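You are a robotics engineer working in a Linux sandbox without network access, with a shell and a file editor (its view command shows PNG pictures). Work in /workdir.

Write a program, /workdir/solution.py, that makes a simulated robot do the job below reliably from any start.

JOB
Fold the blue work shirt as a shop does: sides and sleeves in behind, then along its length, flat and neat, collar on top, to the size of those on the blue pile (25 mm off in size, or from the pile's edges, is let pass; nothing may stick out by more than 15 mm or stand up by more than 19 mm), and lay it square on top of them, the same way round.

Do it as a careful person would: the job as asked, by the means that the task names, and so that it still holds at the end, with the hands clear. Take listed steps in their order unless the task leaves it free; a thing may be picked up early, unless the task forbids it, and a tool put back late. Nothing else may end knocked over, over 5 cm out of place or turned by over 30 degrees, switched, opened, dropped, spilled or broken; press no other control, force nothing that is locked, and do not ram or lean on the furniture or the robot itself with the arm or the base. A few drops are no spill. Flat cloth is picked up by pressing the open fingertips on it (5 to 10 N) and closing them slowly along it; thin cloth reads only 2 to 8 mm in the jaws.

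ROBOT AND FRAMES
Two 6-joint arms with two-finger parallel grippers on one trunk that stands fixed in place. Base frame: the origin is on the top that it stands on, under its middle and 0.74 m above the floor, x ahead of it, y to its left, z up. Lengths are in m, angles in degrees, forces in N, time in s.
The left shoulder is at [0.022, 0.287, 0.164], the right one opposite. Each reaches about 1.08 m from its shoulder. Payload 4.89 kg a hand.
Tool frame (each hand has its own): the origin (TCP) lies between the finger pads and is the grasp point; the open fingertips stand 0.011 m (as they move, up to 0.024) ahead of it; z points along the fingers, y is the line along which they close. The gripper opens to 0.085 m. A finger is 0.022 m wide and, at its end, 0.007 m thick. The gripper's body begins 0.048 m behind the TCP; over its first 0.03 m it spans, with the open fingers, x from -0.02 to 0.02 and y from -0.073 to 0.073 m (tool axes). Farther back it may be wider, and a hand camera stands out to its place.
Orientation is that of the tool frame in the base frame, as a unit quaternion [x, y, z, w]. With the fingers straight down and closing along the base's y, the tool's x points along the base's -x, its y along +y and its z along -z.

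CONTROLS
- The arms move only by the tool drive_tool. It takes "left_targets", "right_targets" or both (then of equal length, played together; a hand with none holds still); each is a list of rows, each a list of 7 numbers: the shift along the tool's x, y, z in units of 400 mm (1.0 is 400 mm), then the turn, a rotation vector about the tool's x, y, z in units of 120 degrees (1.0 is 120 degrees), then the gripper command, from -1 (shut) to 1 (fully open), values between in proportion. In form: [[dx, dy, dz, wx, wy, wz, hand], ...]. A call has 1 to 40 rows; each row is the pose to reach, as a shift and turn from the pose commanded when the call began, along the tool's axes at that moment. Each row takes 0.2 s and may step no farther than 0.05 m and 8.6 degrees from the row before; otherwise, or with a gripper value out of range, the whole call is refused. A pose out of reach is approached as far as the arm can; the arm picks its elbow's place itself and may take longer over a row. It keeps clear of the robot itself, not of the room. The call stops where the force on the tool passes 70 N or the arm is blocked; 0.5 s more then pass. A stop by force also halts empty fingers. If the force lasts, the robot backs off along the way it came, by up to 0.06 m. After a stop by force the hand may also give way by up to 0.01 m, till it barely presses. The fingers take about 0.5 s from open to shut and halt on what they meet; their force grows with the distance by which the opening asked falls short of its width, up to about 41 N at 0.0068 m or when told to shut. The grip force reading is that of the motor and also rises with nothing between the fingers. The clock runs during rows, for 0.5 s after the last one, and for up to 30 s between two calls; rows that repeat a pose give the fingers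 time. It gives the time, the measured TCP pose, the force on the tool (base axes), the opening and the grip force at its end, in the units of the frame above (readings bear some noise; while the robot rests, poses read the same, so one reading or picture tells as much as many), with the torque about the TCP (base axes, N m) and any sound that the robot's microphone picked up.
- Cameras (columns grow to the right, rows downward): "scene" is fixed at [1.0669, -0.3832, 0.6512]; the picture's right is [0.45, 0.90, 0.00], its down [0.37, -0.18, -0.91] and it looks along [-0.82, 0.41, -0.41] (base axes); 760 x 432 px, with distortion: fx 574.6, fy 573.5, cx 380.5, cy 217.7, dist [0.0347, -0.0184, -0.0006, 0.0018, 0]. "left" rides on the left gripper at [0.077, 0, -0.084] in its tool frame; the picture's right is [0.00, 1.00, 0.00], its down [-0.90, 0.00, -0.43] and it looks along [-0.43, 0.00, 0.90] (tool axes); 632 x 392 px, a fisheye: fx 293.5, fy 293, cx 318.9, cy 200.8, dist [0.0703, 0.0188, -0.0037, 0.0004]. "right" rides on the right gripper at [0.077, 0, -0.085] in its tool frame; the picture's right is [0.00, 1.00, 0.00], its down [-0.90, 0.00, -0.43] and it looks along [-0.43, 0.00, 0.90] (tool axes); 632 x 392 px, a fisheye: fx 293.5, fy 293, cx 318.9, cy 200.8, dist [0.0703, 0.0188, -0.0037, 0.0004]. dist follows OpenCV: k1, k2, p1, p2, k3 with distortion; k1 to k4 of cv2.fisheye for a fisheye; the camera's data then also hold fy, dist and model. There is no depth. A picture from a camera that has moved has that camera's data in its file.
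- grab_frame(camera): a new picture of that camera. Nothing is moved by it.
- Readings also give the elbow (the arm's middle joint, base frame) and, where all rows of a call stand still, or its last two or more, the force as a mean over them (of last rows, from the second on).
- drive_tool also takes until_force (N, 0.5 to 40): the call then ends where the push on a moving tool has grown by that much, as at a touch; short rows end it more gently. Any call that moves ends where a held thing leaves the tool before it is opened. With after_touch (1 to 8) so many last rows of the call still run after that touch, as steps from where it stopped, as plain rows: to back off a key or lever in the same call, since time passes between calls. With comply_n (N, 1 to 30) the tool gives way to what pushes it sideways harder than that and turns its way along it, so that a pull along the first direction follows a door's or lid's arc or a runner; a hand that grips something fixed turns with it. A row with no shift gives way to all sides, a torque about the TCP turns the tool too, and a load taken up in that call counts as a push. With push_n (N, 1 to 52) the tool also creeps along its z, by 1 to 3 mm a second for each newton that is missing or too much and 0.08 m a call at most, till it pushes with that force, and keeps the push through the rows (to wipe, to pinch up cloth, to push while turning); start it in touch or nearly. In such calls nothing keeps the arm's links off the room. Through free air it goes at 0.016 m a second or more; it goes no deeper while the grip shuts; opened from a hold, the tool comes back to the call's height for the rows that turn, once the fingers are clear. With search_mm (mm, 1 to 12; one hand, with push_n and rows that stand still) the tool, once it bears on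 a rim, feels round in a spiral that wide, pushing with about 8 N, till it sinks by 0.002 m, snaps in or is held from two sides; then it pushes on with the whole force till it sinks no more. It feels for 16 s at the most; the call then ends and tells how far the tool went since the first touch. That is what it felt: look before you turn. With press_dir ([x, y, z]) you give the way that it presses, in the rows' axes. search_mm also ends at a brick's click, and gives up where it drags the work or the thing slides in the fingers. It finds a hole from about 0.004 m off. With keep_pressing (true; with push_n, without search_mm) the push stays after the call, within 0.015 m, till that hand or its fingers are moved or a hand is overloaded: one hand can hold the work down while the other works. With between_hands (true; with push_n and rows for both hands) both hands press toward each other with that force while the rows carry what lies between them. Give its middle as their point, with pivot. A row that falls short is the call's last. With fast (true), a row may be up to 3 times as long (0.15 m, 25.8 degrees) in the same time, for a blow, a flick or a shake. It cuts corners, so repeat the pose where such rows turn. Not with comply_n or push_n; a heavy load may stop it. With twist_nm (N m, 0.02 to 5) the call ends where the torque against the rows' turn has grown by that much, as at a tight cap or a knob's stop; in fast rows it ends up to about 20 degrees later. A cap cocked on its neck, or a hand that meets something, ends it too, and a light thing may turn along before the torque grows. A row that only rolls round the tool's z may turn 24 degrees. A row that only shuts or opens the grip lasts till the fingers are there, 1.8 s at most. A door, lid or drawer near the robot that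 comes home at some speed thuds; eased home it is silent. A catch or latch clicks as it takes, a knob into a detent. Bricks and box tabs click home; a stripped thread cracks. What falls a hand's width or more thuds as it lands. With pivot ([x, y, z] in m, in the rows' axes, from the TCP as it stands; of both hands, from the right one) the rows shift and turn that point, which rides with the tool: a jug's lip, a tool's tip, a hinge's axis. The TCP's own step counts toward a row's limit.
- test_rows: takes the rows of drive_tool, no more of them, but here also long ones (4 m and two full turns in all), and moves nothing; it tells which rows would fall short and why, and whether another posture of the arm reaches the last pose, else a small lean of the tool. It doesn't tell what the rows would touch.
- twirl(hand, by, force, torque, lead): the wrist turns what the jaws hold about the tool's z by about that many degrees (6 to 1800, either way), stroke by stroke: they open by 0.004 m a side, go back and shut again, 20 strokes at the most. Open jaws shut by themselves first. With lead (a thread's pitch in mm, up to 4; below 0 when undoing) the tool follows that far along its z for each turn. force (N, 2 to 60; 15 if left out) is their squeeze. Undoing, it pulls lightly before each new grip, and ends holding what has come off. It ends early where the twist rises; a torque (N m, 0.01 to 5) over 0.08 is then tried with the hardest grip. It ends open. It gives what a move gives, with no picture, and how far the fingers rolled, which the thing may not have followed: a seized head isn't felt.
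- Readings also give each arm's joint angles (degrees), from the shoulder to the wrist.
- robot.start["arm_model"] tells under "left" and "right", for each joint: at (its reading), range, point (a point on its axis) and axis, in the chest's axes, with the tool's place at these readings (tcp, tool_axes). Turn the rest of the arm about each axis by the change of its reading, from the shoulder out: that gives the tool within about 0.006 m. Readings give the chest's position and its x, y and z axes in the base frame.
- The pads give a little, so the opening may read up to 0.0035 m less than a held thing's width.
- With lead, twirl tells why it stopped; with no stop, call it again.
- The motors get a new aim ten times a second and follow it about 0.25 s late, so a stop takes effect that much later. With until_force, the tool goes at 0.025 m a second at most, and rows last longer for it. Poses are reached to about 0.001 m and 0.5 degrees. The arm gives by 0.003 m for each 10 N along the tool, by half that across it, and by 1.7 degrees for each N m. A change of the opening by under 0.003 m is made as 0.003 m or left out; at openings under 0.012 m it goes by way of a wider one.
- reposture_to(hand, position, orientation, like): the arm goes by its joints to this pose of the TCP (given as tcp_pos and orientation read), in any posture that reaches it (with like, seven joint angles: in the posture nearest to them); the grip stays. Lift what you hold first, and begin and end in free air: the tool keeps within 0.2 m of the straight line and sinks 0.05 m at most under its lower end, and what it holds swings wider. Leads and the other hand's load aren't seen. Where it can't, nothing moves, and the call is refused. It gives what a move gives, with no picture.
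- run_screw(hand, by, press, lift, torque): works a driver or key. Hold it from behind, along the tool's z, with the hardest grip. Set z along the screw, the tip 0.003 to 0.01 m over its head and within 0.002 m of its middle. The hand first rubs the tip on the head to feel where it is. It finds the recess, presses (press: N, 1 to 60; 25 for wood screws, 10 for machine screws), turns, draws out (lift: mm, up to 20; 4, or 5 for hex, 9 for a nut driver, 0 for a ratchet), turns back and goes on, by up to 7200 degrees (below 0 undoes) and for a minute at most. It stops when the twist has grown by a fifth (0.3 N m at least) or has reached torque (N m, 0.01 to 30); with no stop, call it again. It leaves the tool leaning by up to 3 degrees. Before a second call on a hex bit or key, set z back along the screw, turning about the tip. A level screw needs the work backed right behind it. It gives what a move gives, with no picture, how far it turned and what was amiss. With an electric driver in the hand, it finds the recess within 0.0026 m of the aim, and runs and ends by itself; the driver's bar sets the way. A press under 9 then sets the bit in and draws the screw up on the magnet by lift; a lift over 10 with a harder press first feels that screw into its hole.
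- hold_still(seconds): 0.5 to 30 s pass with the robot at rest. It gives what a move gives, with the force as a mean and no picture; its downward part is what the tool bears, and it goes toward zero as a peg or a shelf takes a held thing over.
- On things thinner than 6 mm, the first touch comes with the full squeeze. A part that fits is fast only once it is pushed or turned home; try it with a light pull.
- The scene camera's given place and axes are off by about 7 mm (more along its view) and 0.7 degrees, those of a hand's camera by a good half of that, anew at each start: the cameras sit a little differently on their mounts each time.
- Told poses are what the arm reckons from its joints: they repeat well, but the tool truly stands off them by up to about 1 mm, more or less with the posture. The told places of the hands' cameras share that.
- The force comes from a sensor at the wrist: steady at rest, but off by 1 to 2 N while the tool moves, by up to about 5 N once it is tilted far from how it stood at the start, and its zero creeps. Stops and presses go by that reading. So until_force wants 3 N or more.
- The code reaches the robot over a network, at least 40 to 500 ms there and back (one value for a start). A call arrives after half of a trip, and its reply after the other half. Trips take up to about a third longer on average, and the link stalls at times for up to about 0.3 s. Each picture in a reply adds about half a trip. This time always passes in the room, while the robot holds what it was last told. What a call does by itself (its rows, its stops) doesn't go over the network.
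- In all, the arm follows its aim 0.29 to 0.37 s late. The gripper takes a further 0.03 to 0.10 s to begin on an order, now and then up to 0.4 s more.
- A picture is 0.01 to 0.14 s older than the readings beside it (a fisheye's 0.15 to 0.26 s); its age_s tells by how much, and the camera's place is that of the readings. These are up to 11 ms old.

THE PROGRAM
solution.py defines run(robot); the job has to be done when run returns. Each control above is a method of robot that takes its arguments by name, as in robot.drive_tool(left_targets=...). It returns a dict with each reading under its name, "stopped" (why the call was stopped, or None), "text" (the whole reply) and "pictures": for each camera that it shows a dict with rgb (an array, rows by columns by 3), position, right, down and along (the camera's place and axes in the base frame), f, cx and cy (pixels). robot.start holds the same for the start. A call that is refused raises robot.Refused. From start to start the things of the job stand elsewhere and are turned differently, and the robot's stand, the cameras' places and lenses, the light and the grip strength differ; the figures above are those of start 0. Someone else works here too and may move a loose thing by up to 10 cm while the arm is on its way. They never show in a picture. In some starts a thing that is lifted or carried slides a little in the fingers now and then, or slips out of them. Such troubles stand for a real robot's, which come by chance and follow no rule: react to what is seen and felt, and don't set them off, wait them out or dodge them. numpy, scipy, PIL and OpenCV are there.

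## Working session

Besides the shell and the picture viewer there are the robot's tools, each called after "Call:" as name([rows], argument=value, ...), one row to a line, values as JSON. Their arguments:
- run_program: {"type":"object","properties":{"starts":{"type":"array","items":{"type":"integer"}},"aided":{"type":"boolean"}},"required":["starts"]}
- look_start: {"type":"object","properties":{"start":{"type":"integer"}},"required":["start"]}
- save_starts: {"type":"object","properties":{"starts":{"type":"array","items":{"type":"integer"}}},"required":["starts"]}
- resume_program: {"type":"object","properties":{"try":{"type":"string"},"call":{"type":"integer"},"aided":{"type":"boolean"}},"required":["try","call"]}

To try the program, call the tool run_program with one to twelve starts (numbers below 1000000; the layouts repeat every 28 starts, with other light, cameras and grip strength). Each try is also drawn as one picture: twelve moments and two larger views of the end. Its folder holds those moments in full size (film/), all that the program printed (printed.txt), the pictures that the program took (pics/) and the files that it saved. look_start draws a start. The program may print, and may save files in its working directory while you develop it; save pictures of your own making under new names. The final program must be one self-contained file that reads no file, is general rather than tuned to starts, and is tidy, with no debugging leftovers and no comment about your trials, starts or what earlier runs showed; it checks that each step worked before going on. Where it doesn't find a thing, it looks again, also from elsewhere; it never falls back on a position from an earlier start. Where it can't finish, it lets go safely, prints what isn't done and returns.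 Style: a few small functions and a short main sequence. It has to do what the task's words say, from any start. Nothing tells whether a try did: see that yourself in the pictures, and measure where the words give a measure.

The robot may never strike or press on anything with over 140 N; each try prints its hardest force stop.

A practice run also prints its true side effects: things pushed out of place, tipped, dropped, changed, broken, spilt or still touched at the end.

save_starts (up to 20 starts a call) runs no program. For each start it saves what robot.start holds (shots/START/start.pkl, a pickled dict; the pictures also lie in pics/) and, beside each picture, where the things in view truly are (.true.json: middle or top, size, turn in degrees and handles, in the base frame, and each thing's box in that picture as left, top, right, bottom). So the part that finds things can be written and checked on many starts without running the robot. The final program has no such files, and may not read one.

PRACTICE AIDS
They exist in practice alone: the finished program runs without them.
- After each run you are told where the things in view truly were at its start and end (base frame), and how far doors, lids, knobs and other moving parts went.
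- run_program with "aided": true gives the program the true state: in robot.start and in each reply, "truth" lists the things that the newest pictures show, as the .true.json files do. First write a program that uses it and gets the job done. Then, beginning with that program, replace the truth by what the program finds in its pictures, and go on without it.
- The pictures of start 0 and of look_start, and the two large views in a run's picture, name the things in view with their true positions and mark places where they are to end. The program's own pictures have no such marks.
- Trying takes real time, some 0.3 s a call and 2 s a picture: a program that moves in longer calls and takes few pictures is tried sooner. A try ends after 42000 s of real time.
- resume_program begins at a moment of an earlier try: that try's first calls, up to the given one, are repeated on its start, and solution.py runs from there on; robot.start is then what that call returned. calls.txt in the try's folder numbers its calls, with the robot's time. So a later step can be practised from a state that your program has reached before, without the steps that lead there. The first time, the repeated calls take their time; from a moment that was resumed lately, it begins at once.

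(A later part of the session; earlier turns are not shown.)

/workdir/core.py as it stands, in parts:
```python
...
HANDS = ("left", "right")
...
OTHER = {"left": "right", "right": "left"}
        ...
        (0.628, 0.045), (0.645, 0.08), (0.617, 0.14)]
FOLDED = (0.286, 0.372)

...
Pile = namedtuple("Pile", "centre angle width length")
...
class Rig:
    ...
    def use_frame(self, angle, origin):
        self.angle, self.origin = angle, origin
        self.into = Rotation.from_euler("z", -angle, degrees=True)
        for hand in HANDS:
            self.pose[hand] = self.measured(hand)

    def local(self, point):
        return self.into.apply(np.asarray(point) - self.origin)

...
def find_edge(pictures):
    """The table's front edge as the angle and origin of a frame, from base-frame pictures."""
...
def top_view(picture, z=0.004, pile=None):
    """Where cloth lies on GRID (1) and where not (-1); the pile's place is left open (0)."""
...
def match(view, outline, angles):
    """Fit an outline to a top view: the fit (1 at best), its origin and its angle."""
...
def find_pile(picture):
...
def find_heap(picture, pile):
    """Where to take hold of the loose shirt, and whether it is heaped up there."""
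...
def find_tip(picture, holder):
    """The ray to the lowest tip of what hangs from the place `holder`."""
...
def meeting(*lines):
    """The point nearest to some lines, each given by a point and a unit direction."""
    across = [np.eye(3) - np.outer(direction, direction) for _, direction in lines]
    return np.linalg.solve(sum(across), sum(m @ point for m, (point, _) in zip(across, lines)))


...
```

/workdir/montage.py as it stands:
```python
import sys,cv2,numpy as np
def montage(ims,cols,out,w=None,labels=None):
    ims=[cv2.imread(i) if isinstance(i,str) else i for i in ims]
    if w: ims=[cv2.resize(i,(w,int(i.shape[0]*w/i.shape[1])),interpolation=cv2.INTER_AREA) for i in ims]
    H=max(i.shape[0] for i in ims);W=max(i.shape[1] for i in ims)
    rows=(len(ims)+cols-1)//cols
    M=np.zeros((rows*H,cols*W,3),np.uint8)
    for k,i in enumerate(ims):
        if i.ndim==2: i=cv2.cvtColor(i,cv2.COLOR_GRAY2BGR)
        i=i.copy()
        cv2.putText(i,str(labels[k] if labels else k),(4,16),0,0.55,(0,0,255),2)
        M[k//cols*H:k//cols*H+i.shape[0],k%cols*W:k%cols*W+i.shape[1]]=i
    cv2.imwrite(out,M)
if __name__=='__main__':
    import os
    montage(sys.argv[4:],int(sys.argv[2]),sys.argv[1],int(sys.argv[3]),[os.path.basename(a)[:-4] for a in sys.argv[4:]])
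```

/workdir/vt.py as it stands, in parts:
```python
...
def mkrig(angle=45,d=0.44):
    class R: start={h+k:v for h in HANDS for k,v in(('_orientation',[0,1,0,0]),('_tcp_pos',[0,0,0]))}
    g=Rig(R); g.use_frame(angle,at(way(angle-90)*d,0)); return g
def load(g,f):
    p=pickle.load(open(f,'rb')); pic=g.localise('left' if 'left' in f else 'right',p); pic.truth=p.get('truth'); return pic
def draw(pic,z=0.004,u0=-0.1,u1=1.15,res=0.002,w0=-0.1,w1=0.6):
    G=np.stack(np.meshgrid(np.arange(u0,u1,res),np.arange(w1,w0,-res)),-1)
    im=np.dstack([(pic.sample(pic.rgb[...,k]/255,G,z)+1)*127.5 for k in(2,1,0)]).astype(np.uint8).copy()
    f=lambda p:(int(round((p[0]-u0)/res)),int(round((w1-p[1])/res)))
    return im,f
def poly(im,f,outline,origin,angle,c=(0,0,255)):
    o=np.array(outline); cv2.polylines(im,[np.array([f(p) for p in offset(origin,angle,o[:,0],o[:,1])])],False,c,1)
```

```bash
cd /workdir; cat vt.py; echo ------; cat mock.py; echo ------; cat kin.py; ls runs
```

```text
# vision test helpers
import core, pickle, numpy as np, cv2, glob, time
from core import *
from montage import montage
def mkrig(angle=45,d=0.44):
    class R: start={h+k:v for h in HANDS for k,v in(('_orientation',[0,1,0,0]),('_tcp_pos',[0,0,0]))}
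    g=Rig(R); g.use_frame(angle,at(way(angle-90)*d,0)); return g
def load(g,f):
    p=pickle.load(open(f,'rb')); pic=g.localise('left' if 'left' in f else 'right',p); pic.truth=p.get('truth'); return pic
def draw(pic,z=0.004,u0=-0.1,u1=1.15,res=0.002,w0=-0.1,w1=0.6):
    G=np.stack(np.meshgrid(np.arange(u0,u1,res),np.arange(w1,w0,-res)),-1)
    im=np.dstack([(pic.sample(pic.rgb[...,k]/255,G,z)+1)*127.5 for k in(2,1,0)]).astype(np.uint8).copy()
    f=lambda p:(int(round((p[0]-u0)/res)),int(round((w1-p[1])/res)))
    return im,f
def poly(im,f,outline,origin,angle,c=(0,0,255)):
    o=np.array(outline); cv2.polylines(im,[np.array([f(p) for p in offset(origin,angle,o[:,0],o[:,1])])],False,c,1)
------
# kinematic dry run: checks rows and reach, no cloth
import numpy as np,pickle,copy,kin,json
from scipy.spatial.transform import Rotation as Rot
class Mock:
    class Refused(Exception): pass
    def __init__(s,i):
        s.start=pickle.load(open(f'/workdir/shots/{i}/start.pkl','rb'))
        s.start['truth']=json.load(open(f'/workdir/shots/{i}/pics/000_scene.true.json'))['things']
        s.st={k:v for k,v in s.start.items()}; s.n=0
    def drive_tool(s,**kw):
        s.n+=1; paths={h:[(np.array(s.st[h+'_tcp_pos']),Rot.from_quat(s.st[h+'_orientation']))] for h in('left','right')}
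        for h in('left','right'):
            rows=kw.get(h+'_targets')
            if not rows: continue
            assert len(rows)<=40
            p=np.array(s.st[h+'_tcp_pos']);R=Rot.from_quat(s.st[h+'_orientation'])
            path=[(p,R)]+[(p+R.apply(np.array(r[:3])*.4),R*Rot.from_rotvec(np.array(r[3:6])*120,degrees=True)) for r in rows]
            m=3 if kw.get('fast') else 1
            for a,b in zip(path,path[1:]):
                assert np.linalg.norm(a[0]-b[0])<=0.05*m and np.degrees((a[1].inv()*b[1]).magnitude())<=8.6*m
            bad=kin.check(h,path); paths[h]=path
            if bad: print('BAD call',s.n,h,bad[:3],len(bad))
            s.st[h+'_tcp_pos']=list(np.round(path[-1][0],4));s.st[h+'_orientation']=list(path[-1][1].as_quat()); n=len(rows)
        s.clear(paths,n); s.st['time_s']+=0.2*n+0.7
        return dict(s.st)
    def clear(s,paths,n):
        worst={}
        for i in range(1,n+1):
            B={h:kin.balls(h,*P[min(i,len(P)-1)]) for h,P in paths.items()}
            if any(b is None for b in B.values()): continue
            a,b=B['left'],B['right']
            c={'arms':(np.linalg.norm(a[:,None,:3]-b[None,:,:3],axis=2)-a[:,None,3]-b[None,:,3]).min()}
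            for h,b in B.items():
                c['pole '+h]=(np.hypot(b[:,0]+0.05,b[:,1])-b[:,3]-np.where(b[:,2]-b[:,3]<0.11,0.06,0.02)).min()
                c['table '+h]=(b[:,2]-b[:,3]).min()+0.015
                if s.d:
                    u=(b[:,0]+b[:,1])*.7071; w=(b[:,1]-b[:,0])*.7071+s.d
                    c['crate '+h]=(np.linalg.norm(np.maximum([0.62-u,0.52-w,b[:,2]-0.16],0),axis=0)-b[:,3]).min()
                c['self '+h]=(np.linalg.norm(b[:10,None,:3]-b[None,28:,:3],axis=2)-b[:10,None,3]-b[None,28:,3]).min()
            for k,v in c.items():
                if v<0.02 and v<worst.get(k,(9,))[0]: worst[k]=(round(float(v),3),i)
        if worst: print('NEAR call',s.n,worst)
    d=None
    def grab_frame(s,camera):
        s.st['time_s']+=0.2; d=dict(s.st)
        p=np.array(max(s.st['left_tcp_pos'],s.st['right_tcp_pos'],key=lambda p:p[2]))
        d['truth']=[dict(name='blue work shirt',own_corners=[p,p-[0.03,0.04,0.48],p-[0,0,0.65],p-[0.02,0,0.85]],neck=0,lies_open=0,centre=[0,0,0])]
        return d
    def hold_still(s,seconds): return dict(s.st)
if __name__=='__main__':
    import sys,os,solution
    os.makedirs('/tmp/mock',exist_ok=True); os.chdir('/tmp/mock')
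    solution.say=lambda g,t:print(t,round(g.last['time_s'],1),end='; '); solution.log=lambda *a:print(*a) if 'Traceback' in str(a[0]) else 0
    for i in sys.argv[1:]:
        solution.MOCK=int(i) or 28; solution.run(Mock(int(i))); print()
------
import numpy as np
from scipy.spatial.transform import Rotation as Rot
LIM=np.array([[-170,170],[-95,112],[2,164],[-66,273],[-170,170],[-175,175]])
def ik(hand,p,R,flip=False):
    """joint angles (6) and link points; None when out of reach"""
    m=np.array([1,-1,1.]) if hand=='left' else np.ones(3)
    M=R.as_matrix(); z=M[:,2]*m; x=M[:,0]*m
    B=np.array([0.06,-0.42,0.164]); W=np.asarray(p)*m-0.242*z-B
    d=np.hypot(W[0],W[1])
    if d<0.135: return None
    q1=np.arctan2(W[1],W[0])-np.arcsin(0.134/d)
    f=np.array([np.cos(q1),np.sin(q1),0]); l=np.array([-f[1],f[0],0]); up=np.array([0,0,1.])
    k=np.cross(z,l); n=np.linalg.norm(k); k=k/n*(-1 if flip else 1)
    q5=np.arctan2(n*(-1 if flip else 1),z@l)
    W1=W-0.1*k; r,h=W1@f,W1[2]
    c=(r*r+h*h-0.425**2-0.392**2)/(2*0.425*0.392)
    if abs(c)>1: return None
    q3=np.arccos(c); q2=np.arctan2(r,h)-np.arctan2(0.392*np.sin(q3),0.425+0.392*c)
    q4=q2+q3+np.pi/2-np.arctan2(k@f,k[2]); q4=(q4+np.radians(76))%(2*np.pi)-np.radians(76)
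    q6=np.arctan2(np.cross(-k,x)@z,-k@x)
    E=0.425*(np.sin(q2)*f+np.cos(q2)*up)
    pts=np.array([0.138*l,E+0.138*l,E+0.007*l,W1-0.127*l,W1,W,W+0.1*z,W+0.2*z,W+0.242*z,W+0.158*z+0.077*x])+B
    return np.degrees([q1,q2,q3,q4,q5,q6]),pts*m
def check(hand,path):
    out=[];prev=None
    for i,(p,R,*_) in enumerate(path):
        s=ik(hand,p,R)
        if s is None: out.append((i,'reach'));continue
        q=s[0]
        if ((q<LIM[:,0]+3)|(q>LIM[:,1]-3)).any() or q[4]<12: out.append((i,'limit',np.round(q)))
        if prev is not None and np.abs(q-prev).max()>30: out.append((i,'jump',np.round(q-prev)))
        prev=q
    return out
def balls(hand,p,R):
    s=ik(hand,p,R)
    if s is None: return None
    P=s[1]; out=[]
    for i,j,r,n in[(0,1,0.055,10),(2,3,0.045,10),(3,4,0.05,4),(4,5,0.05,4),(5,6,0.045,4),(6,7,0.04,3)]:
        out+=[[*(P[i]+t*(P[j]-P[i])),r] for t in np.linspace(0,1,n)]
    out[-1][3]=0.025
    y=R.apply([0,1,0]); z=R.apply([0,0,1])
    out+=[[*P[9],0.025],[*(p-0.06*z+0.045*y),0.02],[*(p-0.06*z-0.045*y),0.02]]
    return np.array(out)
if __name__=='__main__':
    from lib import down
    Q=Rot.from_quat
    print(ik('right',[0.4502,-0.019,0.7498],Q([0,0.866,0,0.5]))[0],'48.1, 2.8, 55.4, 107.3, 130.2, 29.1')
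    print(ik('left',[0.4498,0.5,0.35],Q([0.578,0.58,-0.406,0.406]))[0],'-54.0, 6.7, 92.4, 33.3, 56.3, -166.0')
    print(ik('left',[0.5429,0.1414,0.3293],Q([0,1,0,0]))[0],'16.1, 6.7, 85.5, 92.2, 90.0, 16.1')
    for h,s in(('right',-1),('left',1)):
      for xy in [(0.4,0),(0.35,0.15*s),(0.45,0.1*s),(0.6,-0.15)]:
        yaw=np.degrees(np.arctan2(xy[1]-0.42*s,xy[0]-.06))
        print(h,xy,[(t,round(max([z for z in np.arange(0,1.4,0.01) if ik(h,(*xy,z),down(yaw,t)) is not None]+[0]),2)) for t in(0,45,70,90,110,130)])
003_start1
004_start0
005_start0
005_start1
005_start10
005_start11
005_start2
005_start3
005_start4
005_start5
005_start6
005_start7
005_start8
005_start9
006_start1
007_start17
008_start13
008_start17
008_start2
008_start4
008_start7
008_start8
009_start13
009_start17
009_start2
009_start4
009_start7
009_start8
010_start3
011_start5
012_start1
012_start2
012_start3
012_start4
012_start6
012_start8
013_start1
013_start2
013_start3
013_start4
013_start6
013_start8
```

```bash
cd /workdir; sed -n 255,290p core.py; ls runs/013_start1 runs/012_start1; ls shots/0 shots/0/pics; cat e8.py; cat lib2.py
```

```text
def find_pile(picture):
    view = np.minimum(top_view(picture), top_view(picture, 0.04))
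    box = np.array([(-1, -1), (1, -1), (1, 1), (-1, 1), (-1, -1)]) * np.array(FOLDED) / 2
    fit, centre, angle = match(view, box, range(-30, 31, 3))
    if fit < 0.4:
        return None
    near = GRID[view > 0]
    near = near[(abs((near - centre) @ np.array([way(angle), way(angle + 90)]).T) < box[2] + 0.02).all(1)]
    angles = angle + np.arange(-4, 4.1, 0.5)
    angle = angles[np.argmin([np.ptp(np.percentile(near @ way(a), [1, 99])) for a in angles])]
    (u0, u1), (w0, w1) = (np.percentile(near @ way(angle + turn), [0.3, 99.7]) for turn in (0, 90))
    return Pile(offset(0, angle, (u0 + u1) / 2, (w0 + w1) / 2), angle, u1 - u0 + CELL, w1 - w0 + CELL)


def find_heap(picture, pile):
    """Where to take hold of the loose shirt, and whether it is heaped up there."""
    shirt = largest((top_view(picture, 0.045, pile) > 0) & (GRID[..., 1] > 0))
    area = shirt.sum() * CELL ** 2
    if area < 0.015:
        return None
    if area < 0.075:
        return GRID[shirt].mean(0), True
    depth = cv2.distanceTransform(shirt.astype(np.uint8), cv2.DIST_L2, 5) * CELL
    inside = GRID[depth > min(0.05, 0.8 * depth.max())]
    return inside[np.argmin(inside[:, 0])], False


def find_tip(picture, holder):
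    """The ray to the lowest tip of what hangs from the place `holder`."""
    near = picture.cloth.copy()
    if not near.any():
        return None
    rays, gap = picture.rays(near), (holder - picture.position)[:2]
    flat = np.hypot(rays[:, 0], rays[:, 1])
runs/012_start1:
a_left.pkl
a_right.pkl
b_left.pkl
b_right.pkl
b_scene.pkl
calls.txt
d_left.pkl
film
film.png
h0_left.pkl
h0near_left.pkl
h1_right.pkl
h1near_right.pkl
heap_right.pkl
held_left.pkl
held_right.pkl
log.txt
p1a_scene.pkl
p1b_scene.pkl
pics
printed.txt
solution.py

runs/013_start1:
a_left.pkl
a_right.pkl
b_left.pkl
b_right.pkl
c_left.pkl
c_right.pkl
calls.txt
d_left.pkl
e_left.pkl
e_right.pkl
f_left.pkl
film
film.png
g_left.pkl
g_right.pkl
g_scene.pkl
h0_left.pkl
h0near_left.pkl
h1_right.pkl
h1near_right.pkl
ha_scene.pkl
hb_scene.pkl
hc_scene.pkl
heap_right.pkl
log.txt
pics
printed.txt
solution.py
shots/0:
pics
start.pkl

shots/0/pics:
000_left.json
000_left.png
000_left.true.json
000_right.json
000_right.png
000_right.true.json
000_scene.json
000_scene.png
000_scene.true.json
def TOP(h): return np.array((0.42,0.06+0.02*SIDE[h],1.0))
def to_top(h):
    t=TOP(h); y=heading(h,t); return [((t[0],t[1],0.7),down(y,55)),(t,down(y,95))]
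def view1(o): s=SIDE[o]; return ((0.58,0.47*s+0.06,0.45),down(-105*s,60),1)
def take(g,o,P,tag,up=0.02):
    y=-90 if o=='left' else 80; R=down(y,60); a=R.apply([0,0,1]); a[2]=0; a/=np.linalg.norm(a); P=P+[0,0,up]
    g.go(**{o:[(P-0.15*a,R,1)]},step=0.049)
    t=truth(g,o,tag+'near')
    g.play({o:[(P+a*d,R,k) for d,k in[(-.11,1),(-.07,1),(-.04,1),(-.015,1),(0,1),(.005,1),(.008,0),(.01,-1),(.01,-1)]]})
    say(g,tag+' took')
def spread(g,L,z=0.62):
    W={}
    for h in HANDS:
        s=SIDE[h]; hi=g.p[h][2]>g.p[OTHER[h]][2]
        W[h]=[((0.5,0.3*L*s+0.05,z+(0.36*L if hi else -0.36*L)),down(-40*s,70)),((0.5,0.5*L*s+0.1,z),down(-30*s,50))]
    return W
def swap(g,h,o,L):
    W=spread(g,L*0.85); s=SIDE[h]
    W[h]+=[(None,None,1),((0.55,0.4*s,0.6),down(-50*s,50)),view1(h)]
    W[o]+=[(None,)]+to_top(o)
    g.go(**W,step=0.049,hold=2); say(g,'swapped')
def main(robot):
    g=Rig(robot); t=shirt(g); c=np.array(t['centre'])
    start=int(os.getcwd().split('start')[-1]) if not MOCK else MOCK
    lane,d,pu,pv,pyaw={1:(0,0.435,0.65,-0.23,55),2:(1,0.45,0.8,-0.22,41),3:(2,0.445,0.6,-0.24,48),4:(3,0.45,0.69,-0.19,44),6:(4,0.39,0.77,-0.17,47),8:(5,0.445,0.72,-0.24,44)}[start%28]
    F=Frame(45,d); log('lane',lane)
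    if MOCK: robot.d=d
    push_pile(g,F,pu,pv+d,pyaw-45,0.915); say(g,'pushed')
    h,o='right','left'; R=down(heading(h,c)); w,zt=0.045,0.08
    g.go(right=[((c[0],c[1],0.25),R,cmd(w)),((c[0],c[1],0.2),)],left=[((0.6,0.45,0.4),down(-40,20)),view1(o)],step=0.049)
    t=truth(g,'right','heap'); c=np.array(t['centre']) if not MOCK else c
    g.go(right=[((c[0],c[1],0.18),),((c[0],c[1],zt+0.02),),((c[0],c[1],zt+0.018),None,-1)],step=0.049,hold=2)
    say(g,'g1')
    g.go(right=[((c[0],c[1],0.25),)]+to_top(h),step=0.049,hold=2); say(g,'up')
    for n in range(2):
        tag=f'h{n}'; t=truth(g,o,tag)
        C=np.array(t['own_corners']); k=int(np.argmin(C[:,2]))
        if MOCK: C[k]=g.p[h]-[0,0,[0.48,0.71][n]]
        take(g,o,C[k],tag)
        L=np.linalg.norm(g.p[h]-g.p[o]); log('k',k,'L',L)
        if n==0: swap(g,h,o,L); h,o=o,h
    # diagonal lay
    L=0.735; W={h:[] for h in HANDS}
    W['left'].append((F.at(0.62,0.15,0.80),F.R(-70,-70,70))); W['right'].append((F.at(0.25,0.08,0.42),F.R(20,20,55)))
    for w,z,by in[(0.03,0.52,25),(0.07,0.44,15),(0.31,0.22,0),(0.35,0.10,0)]:
        W['right'].append((F.at(0.15,w,z),F.R(0,0,by))); W['left'].append((F.at(0.15+L,w,z),F.R(-70,-45,by*1.4+8)))
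    W['left']+=[(None,None,1),(F.at(0.82,0.32,0.3),),(F.at(0.55,0.28,0.48),F.R(-90,-90,-8),1)]; W['right']+=[(None,)]*3
    g.go(**W,step=0.045); say(g,'dlaid')
    t=look(g,F,'d',['left']); C=corners(t,F,[[0.13,0.29],[0.4,0.2],[0.85,0.29],[0.35,0.04],[0.72,0.1]])
    def fit(P,T):
        """template (a,b) -> table (u,w); P,T two points each"""
        P=np.array(P);T=np.array(T)[:,::-1]; z=lambda v:v[0]+1j*v[1]; r=z(P[1]-P[0])/z(T[1]-T[0]); log('   fit scale',round(abs(r),3)); r/=abs(r)
        def f(a,b): q=z(P.mean(0))+r*(b+1j*a-z(T.mean(0))); return np.array([q.real,q.imag])
        return f,np.degrees(np.angle(r))
    f,ax=fit([C[4],C[3]],[(0,0.64),(-0.36,0.485)]); wo=[0.03,0.04,0.025,0.03,0.04,0.025][lane]
    p=f(-0.20,0.575); p[1]=max(p[1],0.02)
    pinch(g,{'left':(F.at(*p),F.R(ax))},wo)
    def lay(tag,D,uh,C,end,z0,rot=0,rel=0):
        """lift what both hands hold, hang it beyond the edge and drag it in"""
        W={h:[(g.p[h]+[0,0,0.12],)] for h in HANDS}
        def both(w,z,by,tw=(0,-70)):
            for h,q,t in(('right',np.zeros(2),tw[0]),('left',D*e(rot),tw[1])):
                W[h].append(reach(h,F.at(*(np.array([uh,end])+q+(w-end)*e(rot+90)),z),F.R(rot,t,by*(tw[0]!=0))))
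        both(0.08,0.38,15); both(min(-0.05,C-z0-0.03),z0,45)
        g.go(**W,step=0.049,hold=1); say(g,'hang'); truth(g,'scene',tag); W={h:[] for h in HANDS}
        both(C-z0+0.02,z0-0.02,35); both(min(end-0.03,C-0.09),0.09,0); both(end,0.035,rel,(-90,-90))
        g.go(**W,step=0.04,hold=1); say(g,'laid'); release()
    def release(hands=HANDS,op=0.035):
        g.go(**{h:[(g.p[h]+[0,0,0.003],None,cmd(op)),(g.p[h]-0.05*g.R[h].apply([0,0,1]),),reach(h,g.p[h]+[0,0,0.2],g.R[h]),VIEW(F,h)] for h in hands},step=[0.002,0.025,0.049,0.049]); say(g,'released')
    lay('ha',0.545,0.13,0.49,0.38,0.54)
    t=look(g,F,'a'); C=corners(t,F,[[0.13,0.33],[0.12,0.04],[0.6,0.0],[0.55,0.4],[0.74,0.25]])
    f,ax=fit([C[1],C[4]],[(-0.212,0.012),(0,0.64)])
    pinch(g,{'right':(F.at(*f(-0.14,0.025)),F.R(ax)),'left':(F.at(*f(-0.14,0.60)),F.R(ax))},wo)
    end,rot,rel=[(0.39,0,0),(0.39,4,0),(0.38,0,20),(0.40,5,0),(0.37,3,0),(0.41,2,0)][lane]
    lay('hb',0.575,0.11,end+0.035,end,0.50,rot,rel)
    t=look(g,F,'b'); C=corners(t,F,[[0.11,0.04],[0.1,0.3],[0.55,0.2],[0.55,0],[0.735,0.25]])
    f,ax=fit([C[0],C[4]],[(-0.212,0.012),(0,0.64)])
    # second side
    a3=-0.14; two=lane in(2,4)
    if two: T={'right':(-0.195,0.025),'left':(-0.19,0.58)}
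    else:
        a=-0.33
        while f(a,0.575+0.68*(a+0.2))[1]<0.025 and a<-0.2: a+=0.005
        T={'right':(-0.195,0.025),'left':(a,0.575+0.68*(a+0.2))}
    log('side',T)
    pinch(g,{h:(F.at(*f(*T[h])),F.R(ax)) for h in HANDS},wo)
    rel=[0,25,25,0,0,25][lane]
    def arc(h,t,over=0.0):
        r=a3-T[h][0]+0.008; return (F.at(*f(a3-r*np.cos(t)+over,T[h][1]),max(0.034,0.024+0.8*r*np.sin(t))),F.R(ax,ax-90,rel*t/np.pi))
    g.go(**{h:[arc(h,t) for t in np.radians([45,90,135,180])] for h in HANDS},step=0.025,hold=1); say(g,'side'); release()
    t=look(g,F,'c')
    if two:
        p=corners(t,F,[[0.11,0.04],[0.1,0.3],[0.55,0.2],[0.55,0.03],[0.735,0.25]])[3]+[-0.005,0.025]; p[1]=max(p[1],0.02)
        pinch(g,{'left':(F.at(*p),F.R(ax))},wo)
        g.go(left=[(F.at(*f(-0.17,0.48),0.12),),(F.at(*f(-0.04,0.48),0.13),),(F.at(*f(0.055,0.48),0.04),)],step=0.03,hold=1); release(['left'])
        look(g,F,'c2')
    # length
    along=lane%2==0
    T={'right':(-0.115,0.605),'left':(0.115,0.605)}
    pinch(g,{'right':(F.at(*f(*T['right'])),F.R(ax,ax,16)),'left':(F.at(*f(*T['left'])),F.R(ax-90*along))},wo,0.003)
    W={h:[] for h in HANDS}; sl=0.07
    for b,z,by in[(0.56,0.16,15),(0.40+sl,0.33,10),(0.22+sl,0.27,0),(0.03+sl,0.10,0),(-0.02+sl,0.04,0)]:
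        for h in HANDS: W[h].append((F.at(*f(T[h][0],b),z),F.R(ax,ax,by) if h=='right' else F.R(ax-90*along,90,15)))
    g.go(**W,step=0.035,hold=1); say(g,'length'); release()
    t=look(g,F,'e'); C=corners(t,F,[[0,0]]*4+[[0.11,0.25]])
    fe=C[4]+0.355*e(ax)
    to=max(pu,fe[0]+0.19); push_pile(g,F,0.915,pv+d,pyaw-45,to); say(g,'pushed')
    g.go(left=[VIEW(F,'left')],step=0.049); look(g,F,'f',['left'])
    r=g.r.grab_frame(camera='left'); P=[t for t in r['truth'] if t['name'].startswith('folded')]
    pc,py=(F.of(P[0]['centre']),(P[0]['yaw']-45+45)%90-45) if P else (np.array([to,pv+d]),pyaw-45); log('pile',P)
    pinch(g,{h:(F.at(*(fe-0.025*e(ax)+SIDE[h]*0.11*e(ax+90))),F.R(ax+(-90 if h=='left' else 90)*(lane<3))) for h in HANDS},0.045,0.015)
    W={h:[] for h in HANDS}; y0={h:ax+(-90 if h=='left' else 90)*(lane<3) for h in HANDS}
    def hold(c,yaw,z,by):
        for h in HANDS: W[h].append(reach(h,F.at(*(c+SIDE[h]*0.11*e(yaw+90)),z),F.R(y0[h]+yaw-ax)))
    m=fe-0.025*e(ax); yl=py-90
    hold(m+[0,0],ax,0.12,0); hold(m+[-0.03,-0.03],ax-20,0.32,10); hold(pc-0.2*e(yl),yl,0.47,30)
    g.go(**W,step=0.035,hold=1); say(g,'carried'); truth(g,'scene','hc'); W={h:[] for h in HANDS}
    hold(pc-0.17*e(yl),yl,0.40,25); hold(pc+0.13*e(yl),yl,0.12,15); hold(pc+0.165*e(yl),yl,0.08,15)
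    g.go(**W,step=0.03,hold=1); say(g,'placed'); release(op=0.045)
    look(g,F,'g'); truth(g,'scene','g')
MOCK=False
class Frame:
    def __init__(s,th,d):
        s.th=th; a=np.radians(th); s.eu=np.array([np.cos(a),np.sin(a),0]); s.ew=np.array([-np.sin(a),np.cos(a),0]); s.o=-d*s.ew; s.d=d
    def at(s,u,w,z=0.0): return s.o+u*s.eu+w*s.ew+[0,0,z]
    def of(s,p): q=np.asarray(p)-s.o; return np.array([q@s.eu,q@s.ew])
    def R(s,yaw,toward=0,by=0):
        a=np.radians(s.th+toward); return Rot.from_rotvec(np.radians(by)*np.array([np.sin(a),-np.cos(a),0]))*down(s.th+yaw)
def e(a): return np.array([np.cos(np.radians(a)),np.sin(np.radians(a))])
def corners(t,F,expect):
    if MOCK: return np.array(expect,float)
    return np.array([F.of(c) for c in t['own_corners']+[t['neck']]])
def pinch(g,W,w,z0=0.0,push=7):
    """W: hand -> (xyz,R); hands are already near"""
    up=lambda p,z:np.array([p[0],p[1],z])
    g.go(**{h:[(up(p,z0+0.09),R,cmd(w)),(up(p,z0+tip(w)+0.02),),(up(p,z0+tip(w)+0.004),)] for h,(p,R) in W.items()},step=[0.049,0.04,0.01])
    say(g,'at')
    g.play({h:[(g.p[h],g.R[h],cmd(v)) for v in(w,w,w*0.55,0)] for h in W},push_n=push)
    for h in W: g.g[h]=-1.0
    say(g,'pinched')
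def VIEW(F,h): return (F.at(0.52,0.30,0.56),F.R(-90,-90,-8),1) if h=='left' else (F.at(0.16,0.20,0.54),F.R(-45,-45,-5),1)
def look(g,F,tag,hands=HANDS):
    for h in hands: t=truth(g,h,tag)
    if t and not MOCK: log('   uw',np.round([list(F.of(c))+[c[2]] for c in t['own_corners']+[t['neck']]],3).tolist(),t['top_z'])
    return t
def push_pile(g,F,u,w,yaw,to):
    s=1 if to>u else -1; R=F.R(yaw,0,0 if s>0 else 12); c=np.array([u,w])-s*0.154*e(yaw); a=c-s*0.035*e(yaw); b=c+[to-u,0]
    g.go(left=[(F.at(*a,0.2),R,1),(F.at(*a,0.02),),(F.at(*b,0.02),),(F.at(*(b-s*0.015*e(yaw)),0.02),),(F.at(*(b-s*0.03*e(yaw)),0.15),)],step=[0.049,0.04,0.02,0.02,0.049])
def stretch(h,p,R):
    """shoulder-to-wrist distance that this pose asks for"""
    z=R.apply([0,0,1]); W=p-0.242*z-[0.06,0.42*SIDE[h],0.164]
    q=np.arctan2(W[1],W[0])+SIDE[h]*np.arcsin(min(1,0.134/np.hypot(*W[:2]))); l=np.array([-np.sin(q),np.cos(q),0]); k=np.cross(z,l)
    W=W-0.1*k/np.linalg.norm(k); return np.linalg.norm(W-(W@l)*l)
def reach(h,p,R,limit=0.80):
    a=np.radians(heading(h,p)); step=Rot.from_rotvec(np.radians(2)*np.array([np.sin(a),-np.cos(a),0]))
    for _ in range(40):
        if stretch(h,p,R)<limit: break
        R=step*R
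    return p,R
```

```bash
cd /workdir; sed -n 286,310p core.py; ls runs/005_start0 runs/005_start5; cat montage.py; cat runs/005_start0/log.txt | head -30; python -c "
import pickle
p=pickle.load(open('runs/005_start0/'+__import__('os').listdir('runs/005_start0')[0],'rb')) if 0 else None
"
```

```text
    near = picture.cloth.copy()
    if not near.any():
        return None
    rays, gap = picture.rays(near), (holder - picture.position)[:2]
    flat = np.hypot(rays[:, 0], rays[:, 1])
    height = picture.position[2] + np.linalg.norm(gap) * rays[:, 2] / flat
    aside = rays[:, :2] @ way(bearing(gap) + 90) / flat * np.linalg.norm(gap)
    near[picture.cloth] = (abs(aside) < 0.17) & (height > 0.12) & (rays[:, :2] @ gap > 0)
    shirt = largest(near)[picture.cloth]
    if shirt.sum() < 300:
        return None
    ray = rays[shirt & (height < height[shirt].min() + 0.012)].mean(0)
    return ray / np.linalg.norm(ray)


def meeting(*lines):
    """The point nearest to some lines, each given by a point and a unit direction."""
    across = [np.eye(3) - np.outer(direction, direction) for _, direction in lines]
    return np.linalg.solve(sum(across), sum(m @ point for m, (point, _) in zip(across, lines)))


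def find_shoulder(picture, pile):
    """The shoulder seam of the sleeve that lies open toward the edge, and the shirt's direction."""
    fit, origin, angle = match(top_view(picture, pile=pile), SLEEVE, range(-80, -9, 3))
    return (offset(origin, angle, 0.568, -0.195), angle) if fit > 0.55 else None
runs/005_start0:
a_left.pkl
a_right.pkl
a_scene.pkl
calls.txt
film
film.png
pics
printed.txt
solution.py

runs/005_start5:
a_left.pkl
a_right.pkl
a_scene.pkl
calls.txt
film
film.png
pics
printed.txt
solution.py
import sys,cv2,numpy as np
def montage(ims,cols,out,w=None,labels=None):
    ims=[cv2.imread(i) if isinstance(i,str) else i for i in ims]
    if w: ims=[cv2.resize(i,(w,int(i.shape[0]*w/i.shape[1])),interpolation=cv2.INTER_AREA) for i in ims]
    H=max(i.shape[0] for i in ims);W=max(i.shape[1] for i in ims)
    rows=(len(ims)+cols-1)//cols
    M=np.zeros((rows*H,cols*W,3),np.uint8)
    for k,i in enumerate(ims):
        if i.ndim==2: i=cv2.cvtColor(i,cv2.COLOR_GRAY2BGR)
        i=i.copy()
        cv2.putText(i,str(labels[k] if labels else k),(4,16),0,0.55,(0,0,255),2)
        M[k//cols*H:k//cols*H+i.shape[0],k%cols*W:k%cols*W+i.shape[1]]=i
    cv2.imwrite(out,M)
if __name__=='__main__':
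    import os
    montage(sys.argv[4:],int(sys.argv[2]),sys.argv[1],int(sys.argv[3]),[os.path.basename(a)[:-4] for a in sys.argv[4:]])cat: runs/005_start0/log.txt: No such file or directory
```

```bash
cd /workdir; python - <<'E'
import re
s=open('core.py').read()
a=s.index('def find_pile'); b=s.index('def find_heap')
s=s[:a]+'''def find_pile(picture):
    view = np.minimum(top_view(picture), top_view(picture, 0.035))
    fit, centre, angle = match(view, PILE, range(-30, 31, 3))
    fit, centre, angle = match(view, PILE, angle + np.arange(-2.5, 2.6, 0.5))
    return Pile(centre, angle, *FOLDED) if fit > 0.5 else None


'''+s[b:]
s=s.replace("FOLDED = (0.286, 0.372)","""PILE = [(-0.133, -0.175), (0.133, -0.175), (0.138, 0.0), (0.138, 0.145), (0.072, 0.177), (0.04, 0.168),
        (-0.04, 0.168), (-0.072, 0.177), (-0.138, 0.145), (-0.138, 0.0), (-0.133, -0.175)]
FOLDED = (0.28, 0.365)""")
open('core.py','w').write(s)
E
cat > t1.py <<'E'
from vt import *
import json
ims=[]
for i in range(12):
    g=mkrig(0,0); g.use_frame(0,np.zeros(3))
    pics=[load(g,f'runs/005_start{i}/a_{h}.pkl') for h in HANDS]
    e=find_edge(pics); g.use_frame(*e)
    T=json.load(open(f'shots/{i}/pics/000_scene.true.json'))['things']; P=[t for t in T if t['name'].startswith('folded')]
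    pic=load(g,f'runs/005_start{i}/a_left.pkl'); t0=time.time()
    view = np.minimum(top_view(pic), top_view(pic, 0.035))
    fit, centre, angle = match(view, PILE, range(-30, 31, 3)); fit, centre, angle = match(view, PILE, angle + np.arange(-2.5, 2.6, 0.5))
    print(i,round(e[0],1),round(fit,2),np.round(centre,3),angle,[ (np.round(g.local(t['centre'])[:2]-centre,3),round((t['yaw']-e[0]-angle+45)%90-45,1),t.get('size')) for t in P],round(time.time()-t0,2))
    im,f=draw(pic,0.03); poly(im,f,PILE,centre,angle); 
    h=find_heap(pic,Pile(centre,angle,*FOLDED)); S=[t for t in T if t['name'].startswith('blue work')]
    print('   heap',h,[np.round(g.local(t['centre']),3) for t in S])
    if h: cv2.circle(im,f(h[0]),4,(0,0,255),-1)
    ims.append(im)
montage(ims,3,'v/a.png',600)
E
python t1.py
```

```text
0 45.3 0.84 [0.591 0.231] 12.5 [(array([ 0.003, -0.004]), np.float64(0.2), [0.286, 0.372, 0.02]), (array([0.005, 0.001]), np.float64(-2.8), [0.286, 0.372, 0.02])] 0.41
   heap (array([0.15959012, 0.24415081]), True) [array([0.156, 0.245, 0.045])]
1 45.3 0.85 [0.649 0.221] 9.5 [(array([ 0.003, -0.008]), np.float64(0.2), [0.286, 0.372, 0.02]), (array([ 0.003, -0.003]), np.float64(-1.8), [0.286, 0.372, 0.02])] 0.35
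   heap (array([0.18388895, 0.22840595]), True) [array([0.185, 0.228, 0.045])]
2 45.2 0.73 [0.8   0.233] -5.0 [(array([-0.002,  0.001]), np.float64(0.8), [0.286, 0.372, 0.02]), (array([0.011, 0.006]), np.float64(-1.2), [0.286, 0.372, 0.02])] 0.29
   heap (array([0.21940335, 0.18244859]), True) [array([0.22 , 0.193, 0.045])]
3 45.3 0.82 [0.593 0.213] 2.0 [(array([ 0.005, -0.002]), np.float64(0.7), [0.286, 0.372, 0.02]), (array([0.01 , 0.003]), np.float64(-2.3), [0.286, 0.372, 0.02])] 0.29
   heap (array([0.20942184, 0.18456531]), True) [array([0.206, 0.188, 0.045])]
4 45.0 0.84 [0.683 0.257] -1.0 [(array([0.01, 0.  ]), np.float64(0.0), [0.286, 0.372, 0.02]), (array([0.02 , 0.006]), np.float64(-2.0), [0.286, 0.372, 0.02])] 0.29
   heap (array([0.25407038, 0.25060127]), True) [array([0.258, 0.255, 0.045])]
5 90.0 0.77 [0.669 0.24 ] -0.5 [(array([-0.002,  0.004]), np.float64(-0.5), [0.286, 0.372, 0.02]), (array([0.008, 0.009]), np.float64(-2.5), [0.286, 0.372, 0.02])] 0.29
   heap (array([0.20575556, 0.2784502 ]), True) [array([0.201, 0.286, 0.045])]
6 44.2 0.72 [0.77  0.228] 2.5 [(array([0.007, 0.002]), np.float64(0.3), [0.286, 0.372, 0.02]), (array([0.013, 0.009]), np.float64(-2.7), [0.286, 0.372, 0.02])] 0.32
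   heap (array([0.30479288, 0.16959838]), True) [array([0.302, 0.176, 0.045])]
7 44.7 0.83 [0.726 0.229] 4.5 [(array([-0.001,  0.005]), np.float64(0.8), [0.286, 0.372, 0.02]), (array([0.002, 0.01 ]), np.float64(-2.2), [0.286, 0.372, 0.02])] 0.29
   heap (array([0.20510353, 0.20420292]), True) [array([0.199, 0.211, 0.045])]
8 45.0 0.74 [0.707 0.212] -1.0 [(array([ 0.009, -0.001]), np.float64(0.0), [0.286, 0.372, 0.02]), (array([0.019, 0.005]), np.float64(-3.0), [0.286, 0.372, 0.02])] 0.35
   heap (array([0.19658993, 0.2035952 ]), True) [array([0.194, 0.21 , 0.045])]
9 44.7 0.72 [0.778 0.22 ] -7.0 [(array([0.002, 0.006]), np.float64(1.3), [0.286, 0.372, 0.02]), (array([0.015, 0.01 ]), np.float64(-1.7), [0.286, 0.372, 0.02])] 0.29
   heap (array([0.34704141, 0.17873784]), True) [array([0.341, 0.185, 0.045])]
10 44.9 0.84 [0.553 0.239] -6.5 [(array([0.002, 0.002]), np.float64(0.6), [0.286, 0.372, 0.02]), (array([0.015, 0.005]), np.float64(-2.4), [0.286, 0.372, 0.02])] 0.29
   heap (array([0.12407722, 0.15900884]), True) [array([0.124, 0.168, 0.045])]
11 45.3 0.79 [0.755 0.236] 7.5 [(array([ 0.003, -0.008]), np.float64(0.2), [0.286, 0.372, 0.02]), (array([ 0.003, -0.003]), np.float64(-2.8), [0.286, 0.372, 0.02])] 0.35
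   heap (array([0.21892515, 0.2083419 ]), True) [array([0.218, 0.217, 0.045])]
```

View /workdir/v/a.png

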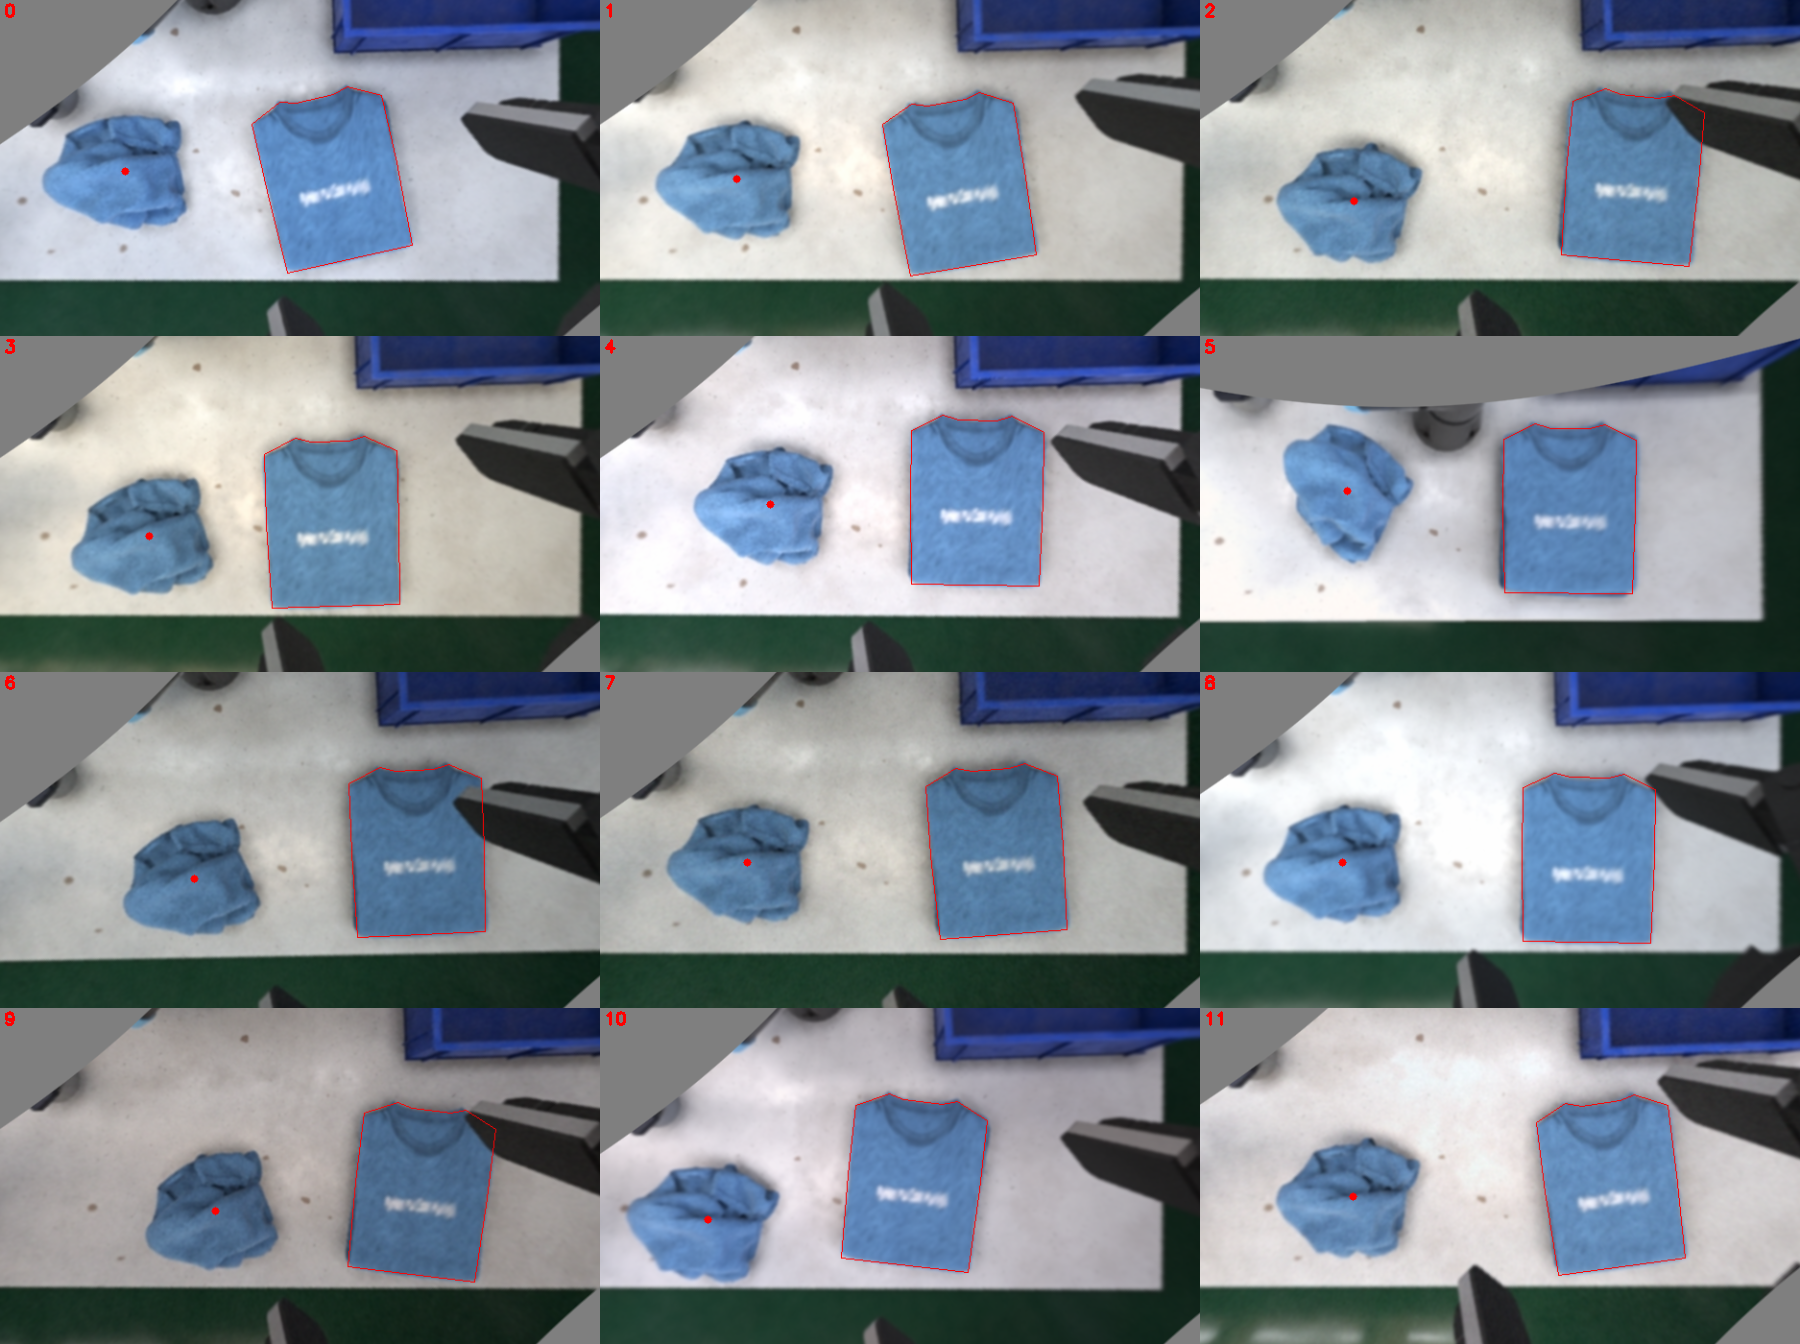

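```bash
cd /workdir; cat > t2.py <<'E'
from vt import *
D={1:0.435,2:0.45,3:0.445,4:0.45,6:0.39,8:0.445}
ims=[]
for run in ('012','013'):
  for i,d in D.items():
    g=mkrig(45,d); r=f'runs/{run}_start{i}/'
    load(g,r+'a_left.pkl'); load(g,r+'a_right.pkl')
    for tag,h in(('h0','left'),('h1','right')):
        lines=[]
        for t in(tag,tag+'near'):
            p=pickle.load(open(r+f'{t}_{h}.pkl','rb')); pic=load(g,r+f'{t}_{h}.pkl')
            rd=p['read']; holder=g.local(rd[OTHER[h]+'_tcp_pos'])
            ray=find_tip(pic,holder)
            if ray is None: print(run,i,t,'none'); continue
            lines.append((pic.position,ray))
            tip=meeting(*lines) if len(lines)==2 else meeting(*lines,(holder,np.array([0,0,1])))
            S=[x for x in p['truth'] if x['name'].startswith('blue work')]
            if S:
                C=np.array(S[0]['own_corners']); c=g.local(C[np.argmin(C[:,2])])
                print(run,i,t,np.round(tip-c,3),'L',round(np.linalg.norm(c-holder),3),'off',np.round((c-holder)[:2],3))
            if run=='013':
                im=pic.rgb[...,::-1].astype(np.uint8).copy()
                q=cv2.fisheye.projectPoints((pic.axes@ray)[None,None],np.zeros(3),np.zeros(3),pic.lens,pic.dist)[0].ravel()
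                cv2.circle(im,tuple(int(x) for x in q),5,(0,0,255),1); ims.append(im)
montage(ims,4,'v/a.png',420)
E
python t2.py
```

```text
012 1 h0 [-0.035 -0.027 -0.001] L 0.484 off [0.025 0.051]
012 1 h0near [-0.006  0.014 -0.007] L 0.484 off [0.028 0.051]
012 1 h1 [ 0.03  -0.002  0.007] L 0.703 off [-0.059  0.014]
012 1 h1near [-0.008 -0.003  0.006] L 0.702 off [-0.049  0.031]
012 2 h0 [-0.038 -0.028  0.001] L 0.48 off [0.028 0.051]
012 2 h0near [-0.011  0.012 -0.007] L 0.48 off [0.03  0.051]
012 2 h1 [ 0.015 -0.018  0.011] L 0.726 off [-0.033  0.026]
012 2 h1near [-0.006 -0.003  0.007] L 0.726 off [-0.023  0.037]
012 3 h0 [-0.019  0.014 -0.004] L 0.479 off [ 0.02  -0.015]
012 3 h0near [-0.014  0.014 -0.004] L 0.479 off [ 0.023 -0.014]
012 3 h1 [0.017 0.029 0.006] L 0.796 off [-0.021 -0.027]
012 3 h1near [-0.009 -0.003  0.012] L 0.795 off [-0.008 -0.016]
012 4 h0 [-0.031 -0.001  0.   ] L 0.482 off [0.027 0.01 ]
012 4 h0near [-0.007  0.022 -0.006] L 0.482 off [0.033 0.014]
012 4 h1 [-0.008 -0.061  0.019] L 0.726 off [-0.003  0.066]
012 4 h1near [-0.001 -0.01   0.007] L 0.725 off [0.007 0.082]
012 6 h0 [-0.032 -0.005 -0.001] L 0.48 off [ 0.039 -0.007]
012 6 h0near [-0.001 -0.008 -0.006] L 0.479 off [ 0.037 -0.004]
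012 6 h1 [ 0.045  0.028 -0.014] L 0.742 off [-0.073 -0.017]
012 6 h1near [ 0.003 -0.005  0.001] L 0.742 off [-0.079 -0.021]
012 8 h0 [-0.021  0.001  0.003] L 0.486 off [0.017 0.008]
012 8 h0near [ 0.002  0.029 -0.004] L 0.486 off [0.025 0.006]
012 8 h1 [0.05  0.013 0.005] L 0.713 off [-0.088  0.001]
012 8 h1near [-0.001 -0.007  0.012] L 0.713 off [-0.087 -0.001]
013 1 h0 [-0.051 -0.05  -0.002] L 0.481 off [0.045 0.064]
013 1 h0near [-0.011 -0.01  -0.011] L 0.481 off [0.05 0.06]
013 1 h1 [ 0.012 -0.026  0.011] L 0.715 off [-0.024  0.032]
013 1 h1near [ 0.004 -0.     0.003] L 0.714 off [-0.014  0.04 ]
013 2 h0 [-0.038 -0.028  0.001] L 0.48 off [0.028 0.051]
013 2 h0near [-0.01   0.012 -0.007] L 0.48 off [0.03  0.051]
013 2 h1 [ 0.018 -0.011  0.009] L 0.728 off [-0.035  0.019]
013 2 h1near [-0.006 -0.008  0.007] L 0.728 off [-0.023  0.031]
013 3 h0 [0.03  0.044 0.005] L 0.584 off [-0.018 -0.063]
013 3 h0near [-0.036 -0.042  0.009] L 0.584 off [-0.02  -0.045]
013 3 h1 [ 0.068  0.093 -0.002] L 0.648 off [-0.068 -0.093]
013 3 h1near [ 0.018 -0.     0.01 ] L 0.648 off [-0.059 -0.076]
013 4 h0 [-0.051 -0.02  -0.   ] L 0.48 off [0.042 0.042]
013 4 h0near [-0.006  0.025 -0.008] L 0.48 off [0.044 0.041]
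013 4 h1 [ 0.031 -0.009  0.008] L 0.715 off [-0.063  0.022]
013 4 h1near [-0.01  -0.008  0.009] L 0.714 off [-0.054  0.034]
013 6 h0 [-0.036  0.004 -0.001] L 0.48 off [ 0.038 -0.007]
013 6 h0near [-0.015  0.011 -0.004] L 0.48 off [ 0.037 -0.008]
013 6 h1 [-0.005  0.012 -0.005] L 0.739 off [ 0.013 -0.016]
013 6 h1near [0.002 0.    0.   ] L 0.739 off [ 0.007 -0.02 ]
013 8 h0 [-0.048 -0.037 -0.003] L 0.477 off [0.042 0.051]
013 8 h0near [-0.012 -0.001 -0.011] L 0.478 off [0.046 0.048]
013 8 h1 [-0.032 -0.01   0.016] L 0.729 off [0.047 0.001]
013 8 h1near [-0.015 -0.008  0.01 ] L 0.728 off [0.056 0.008]
```

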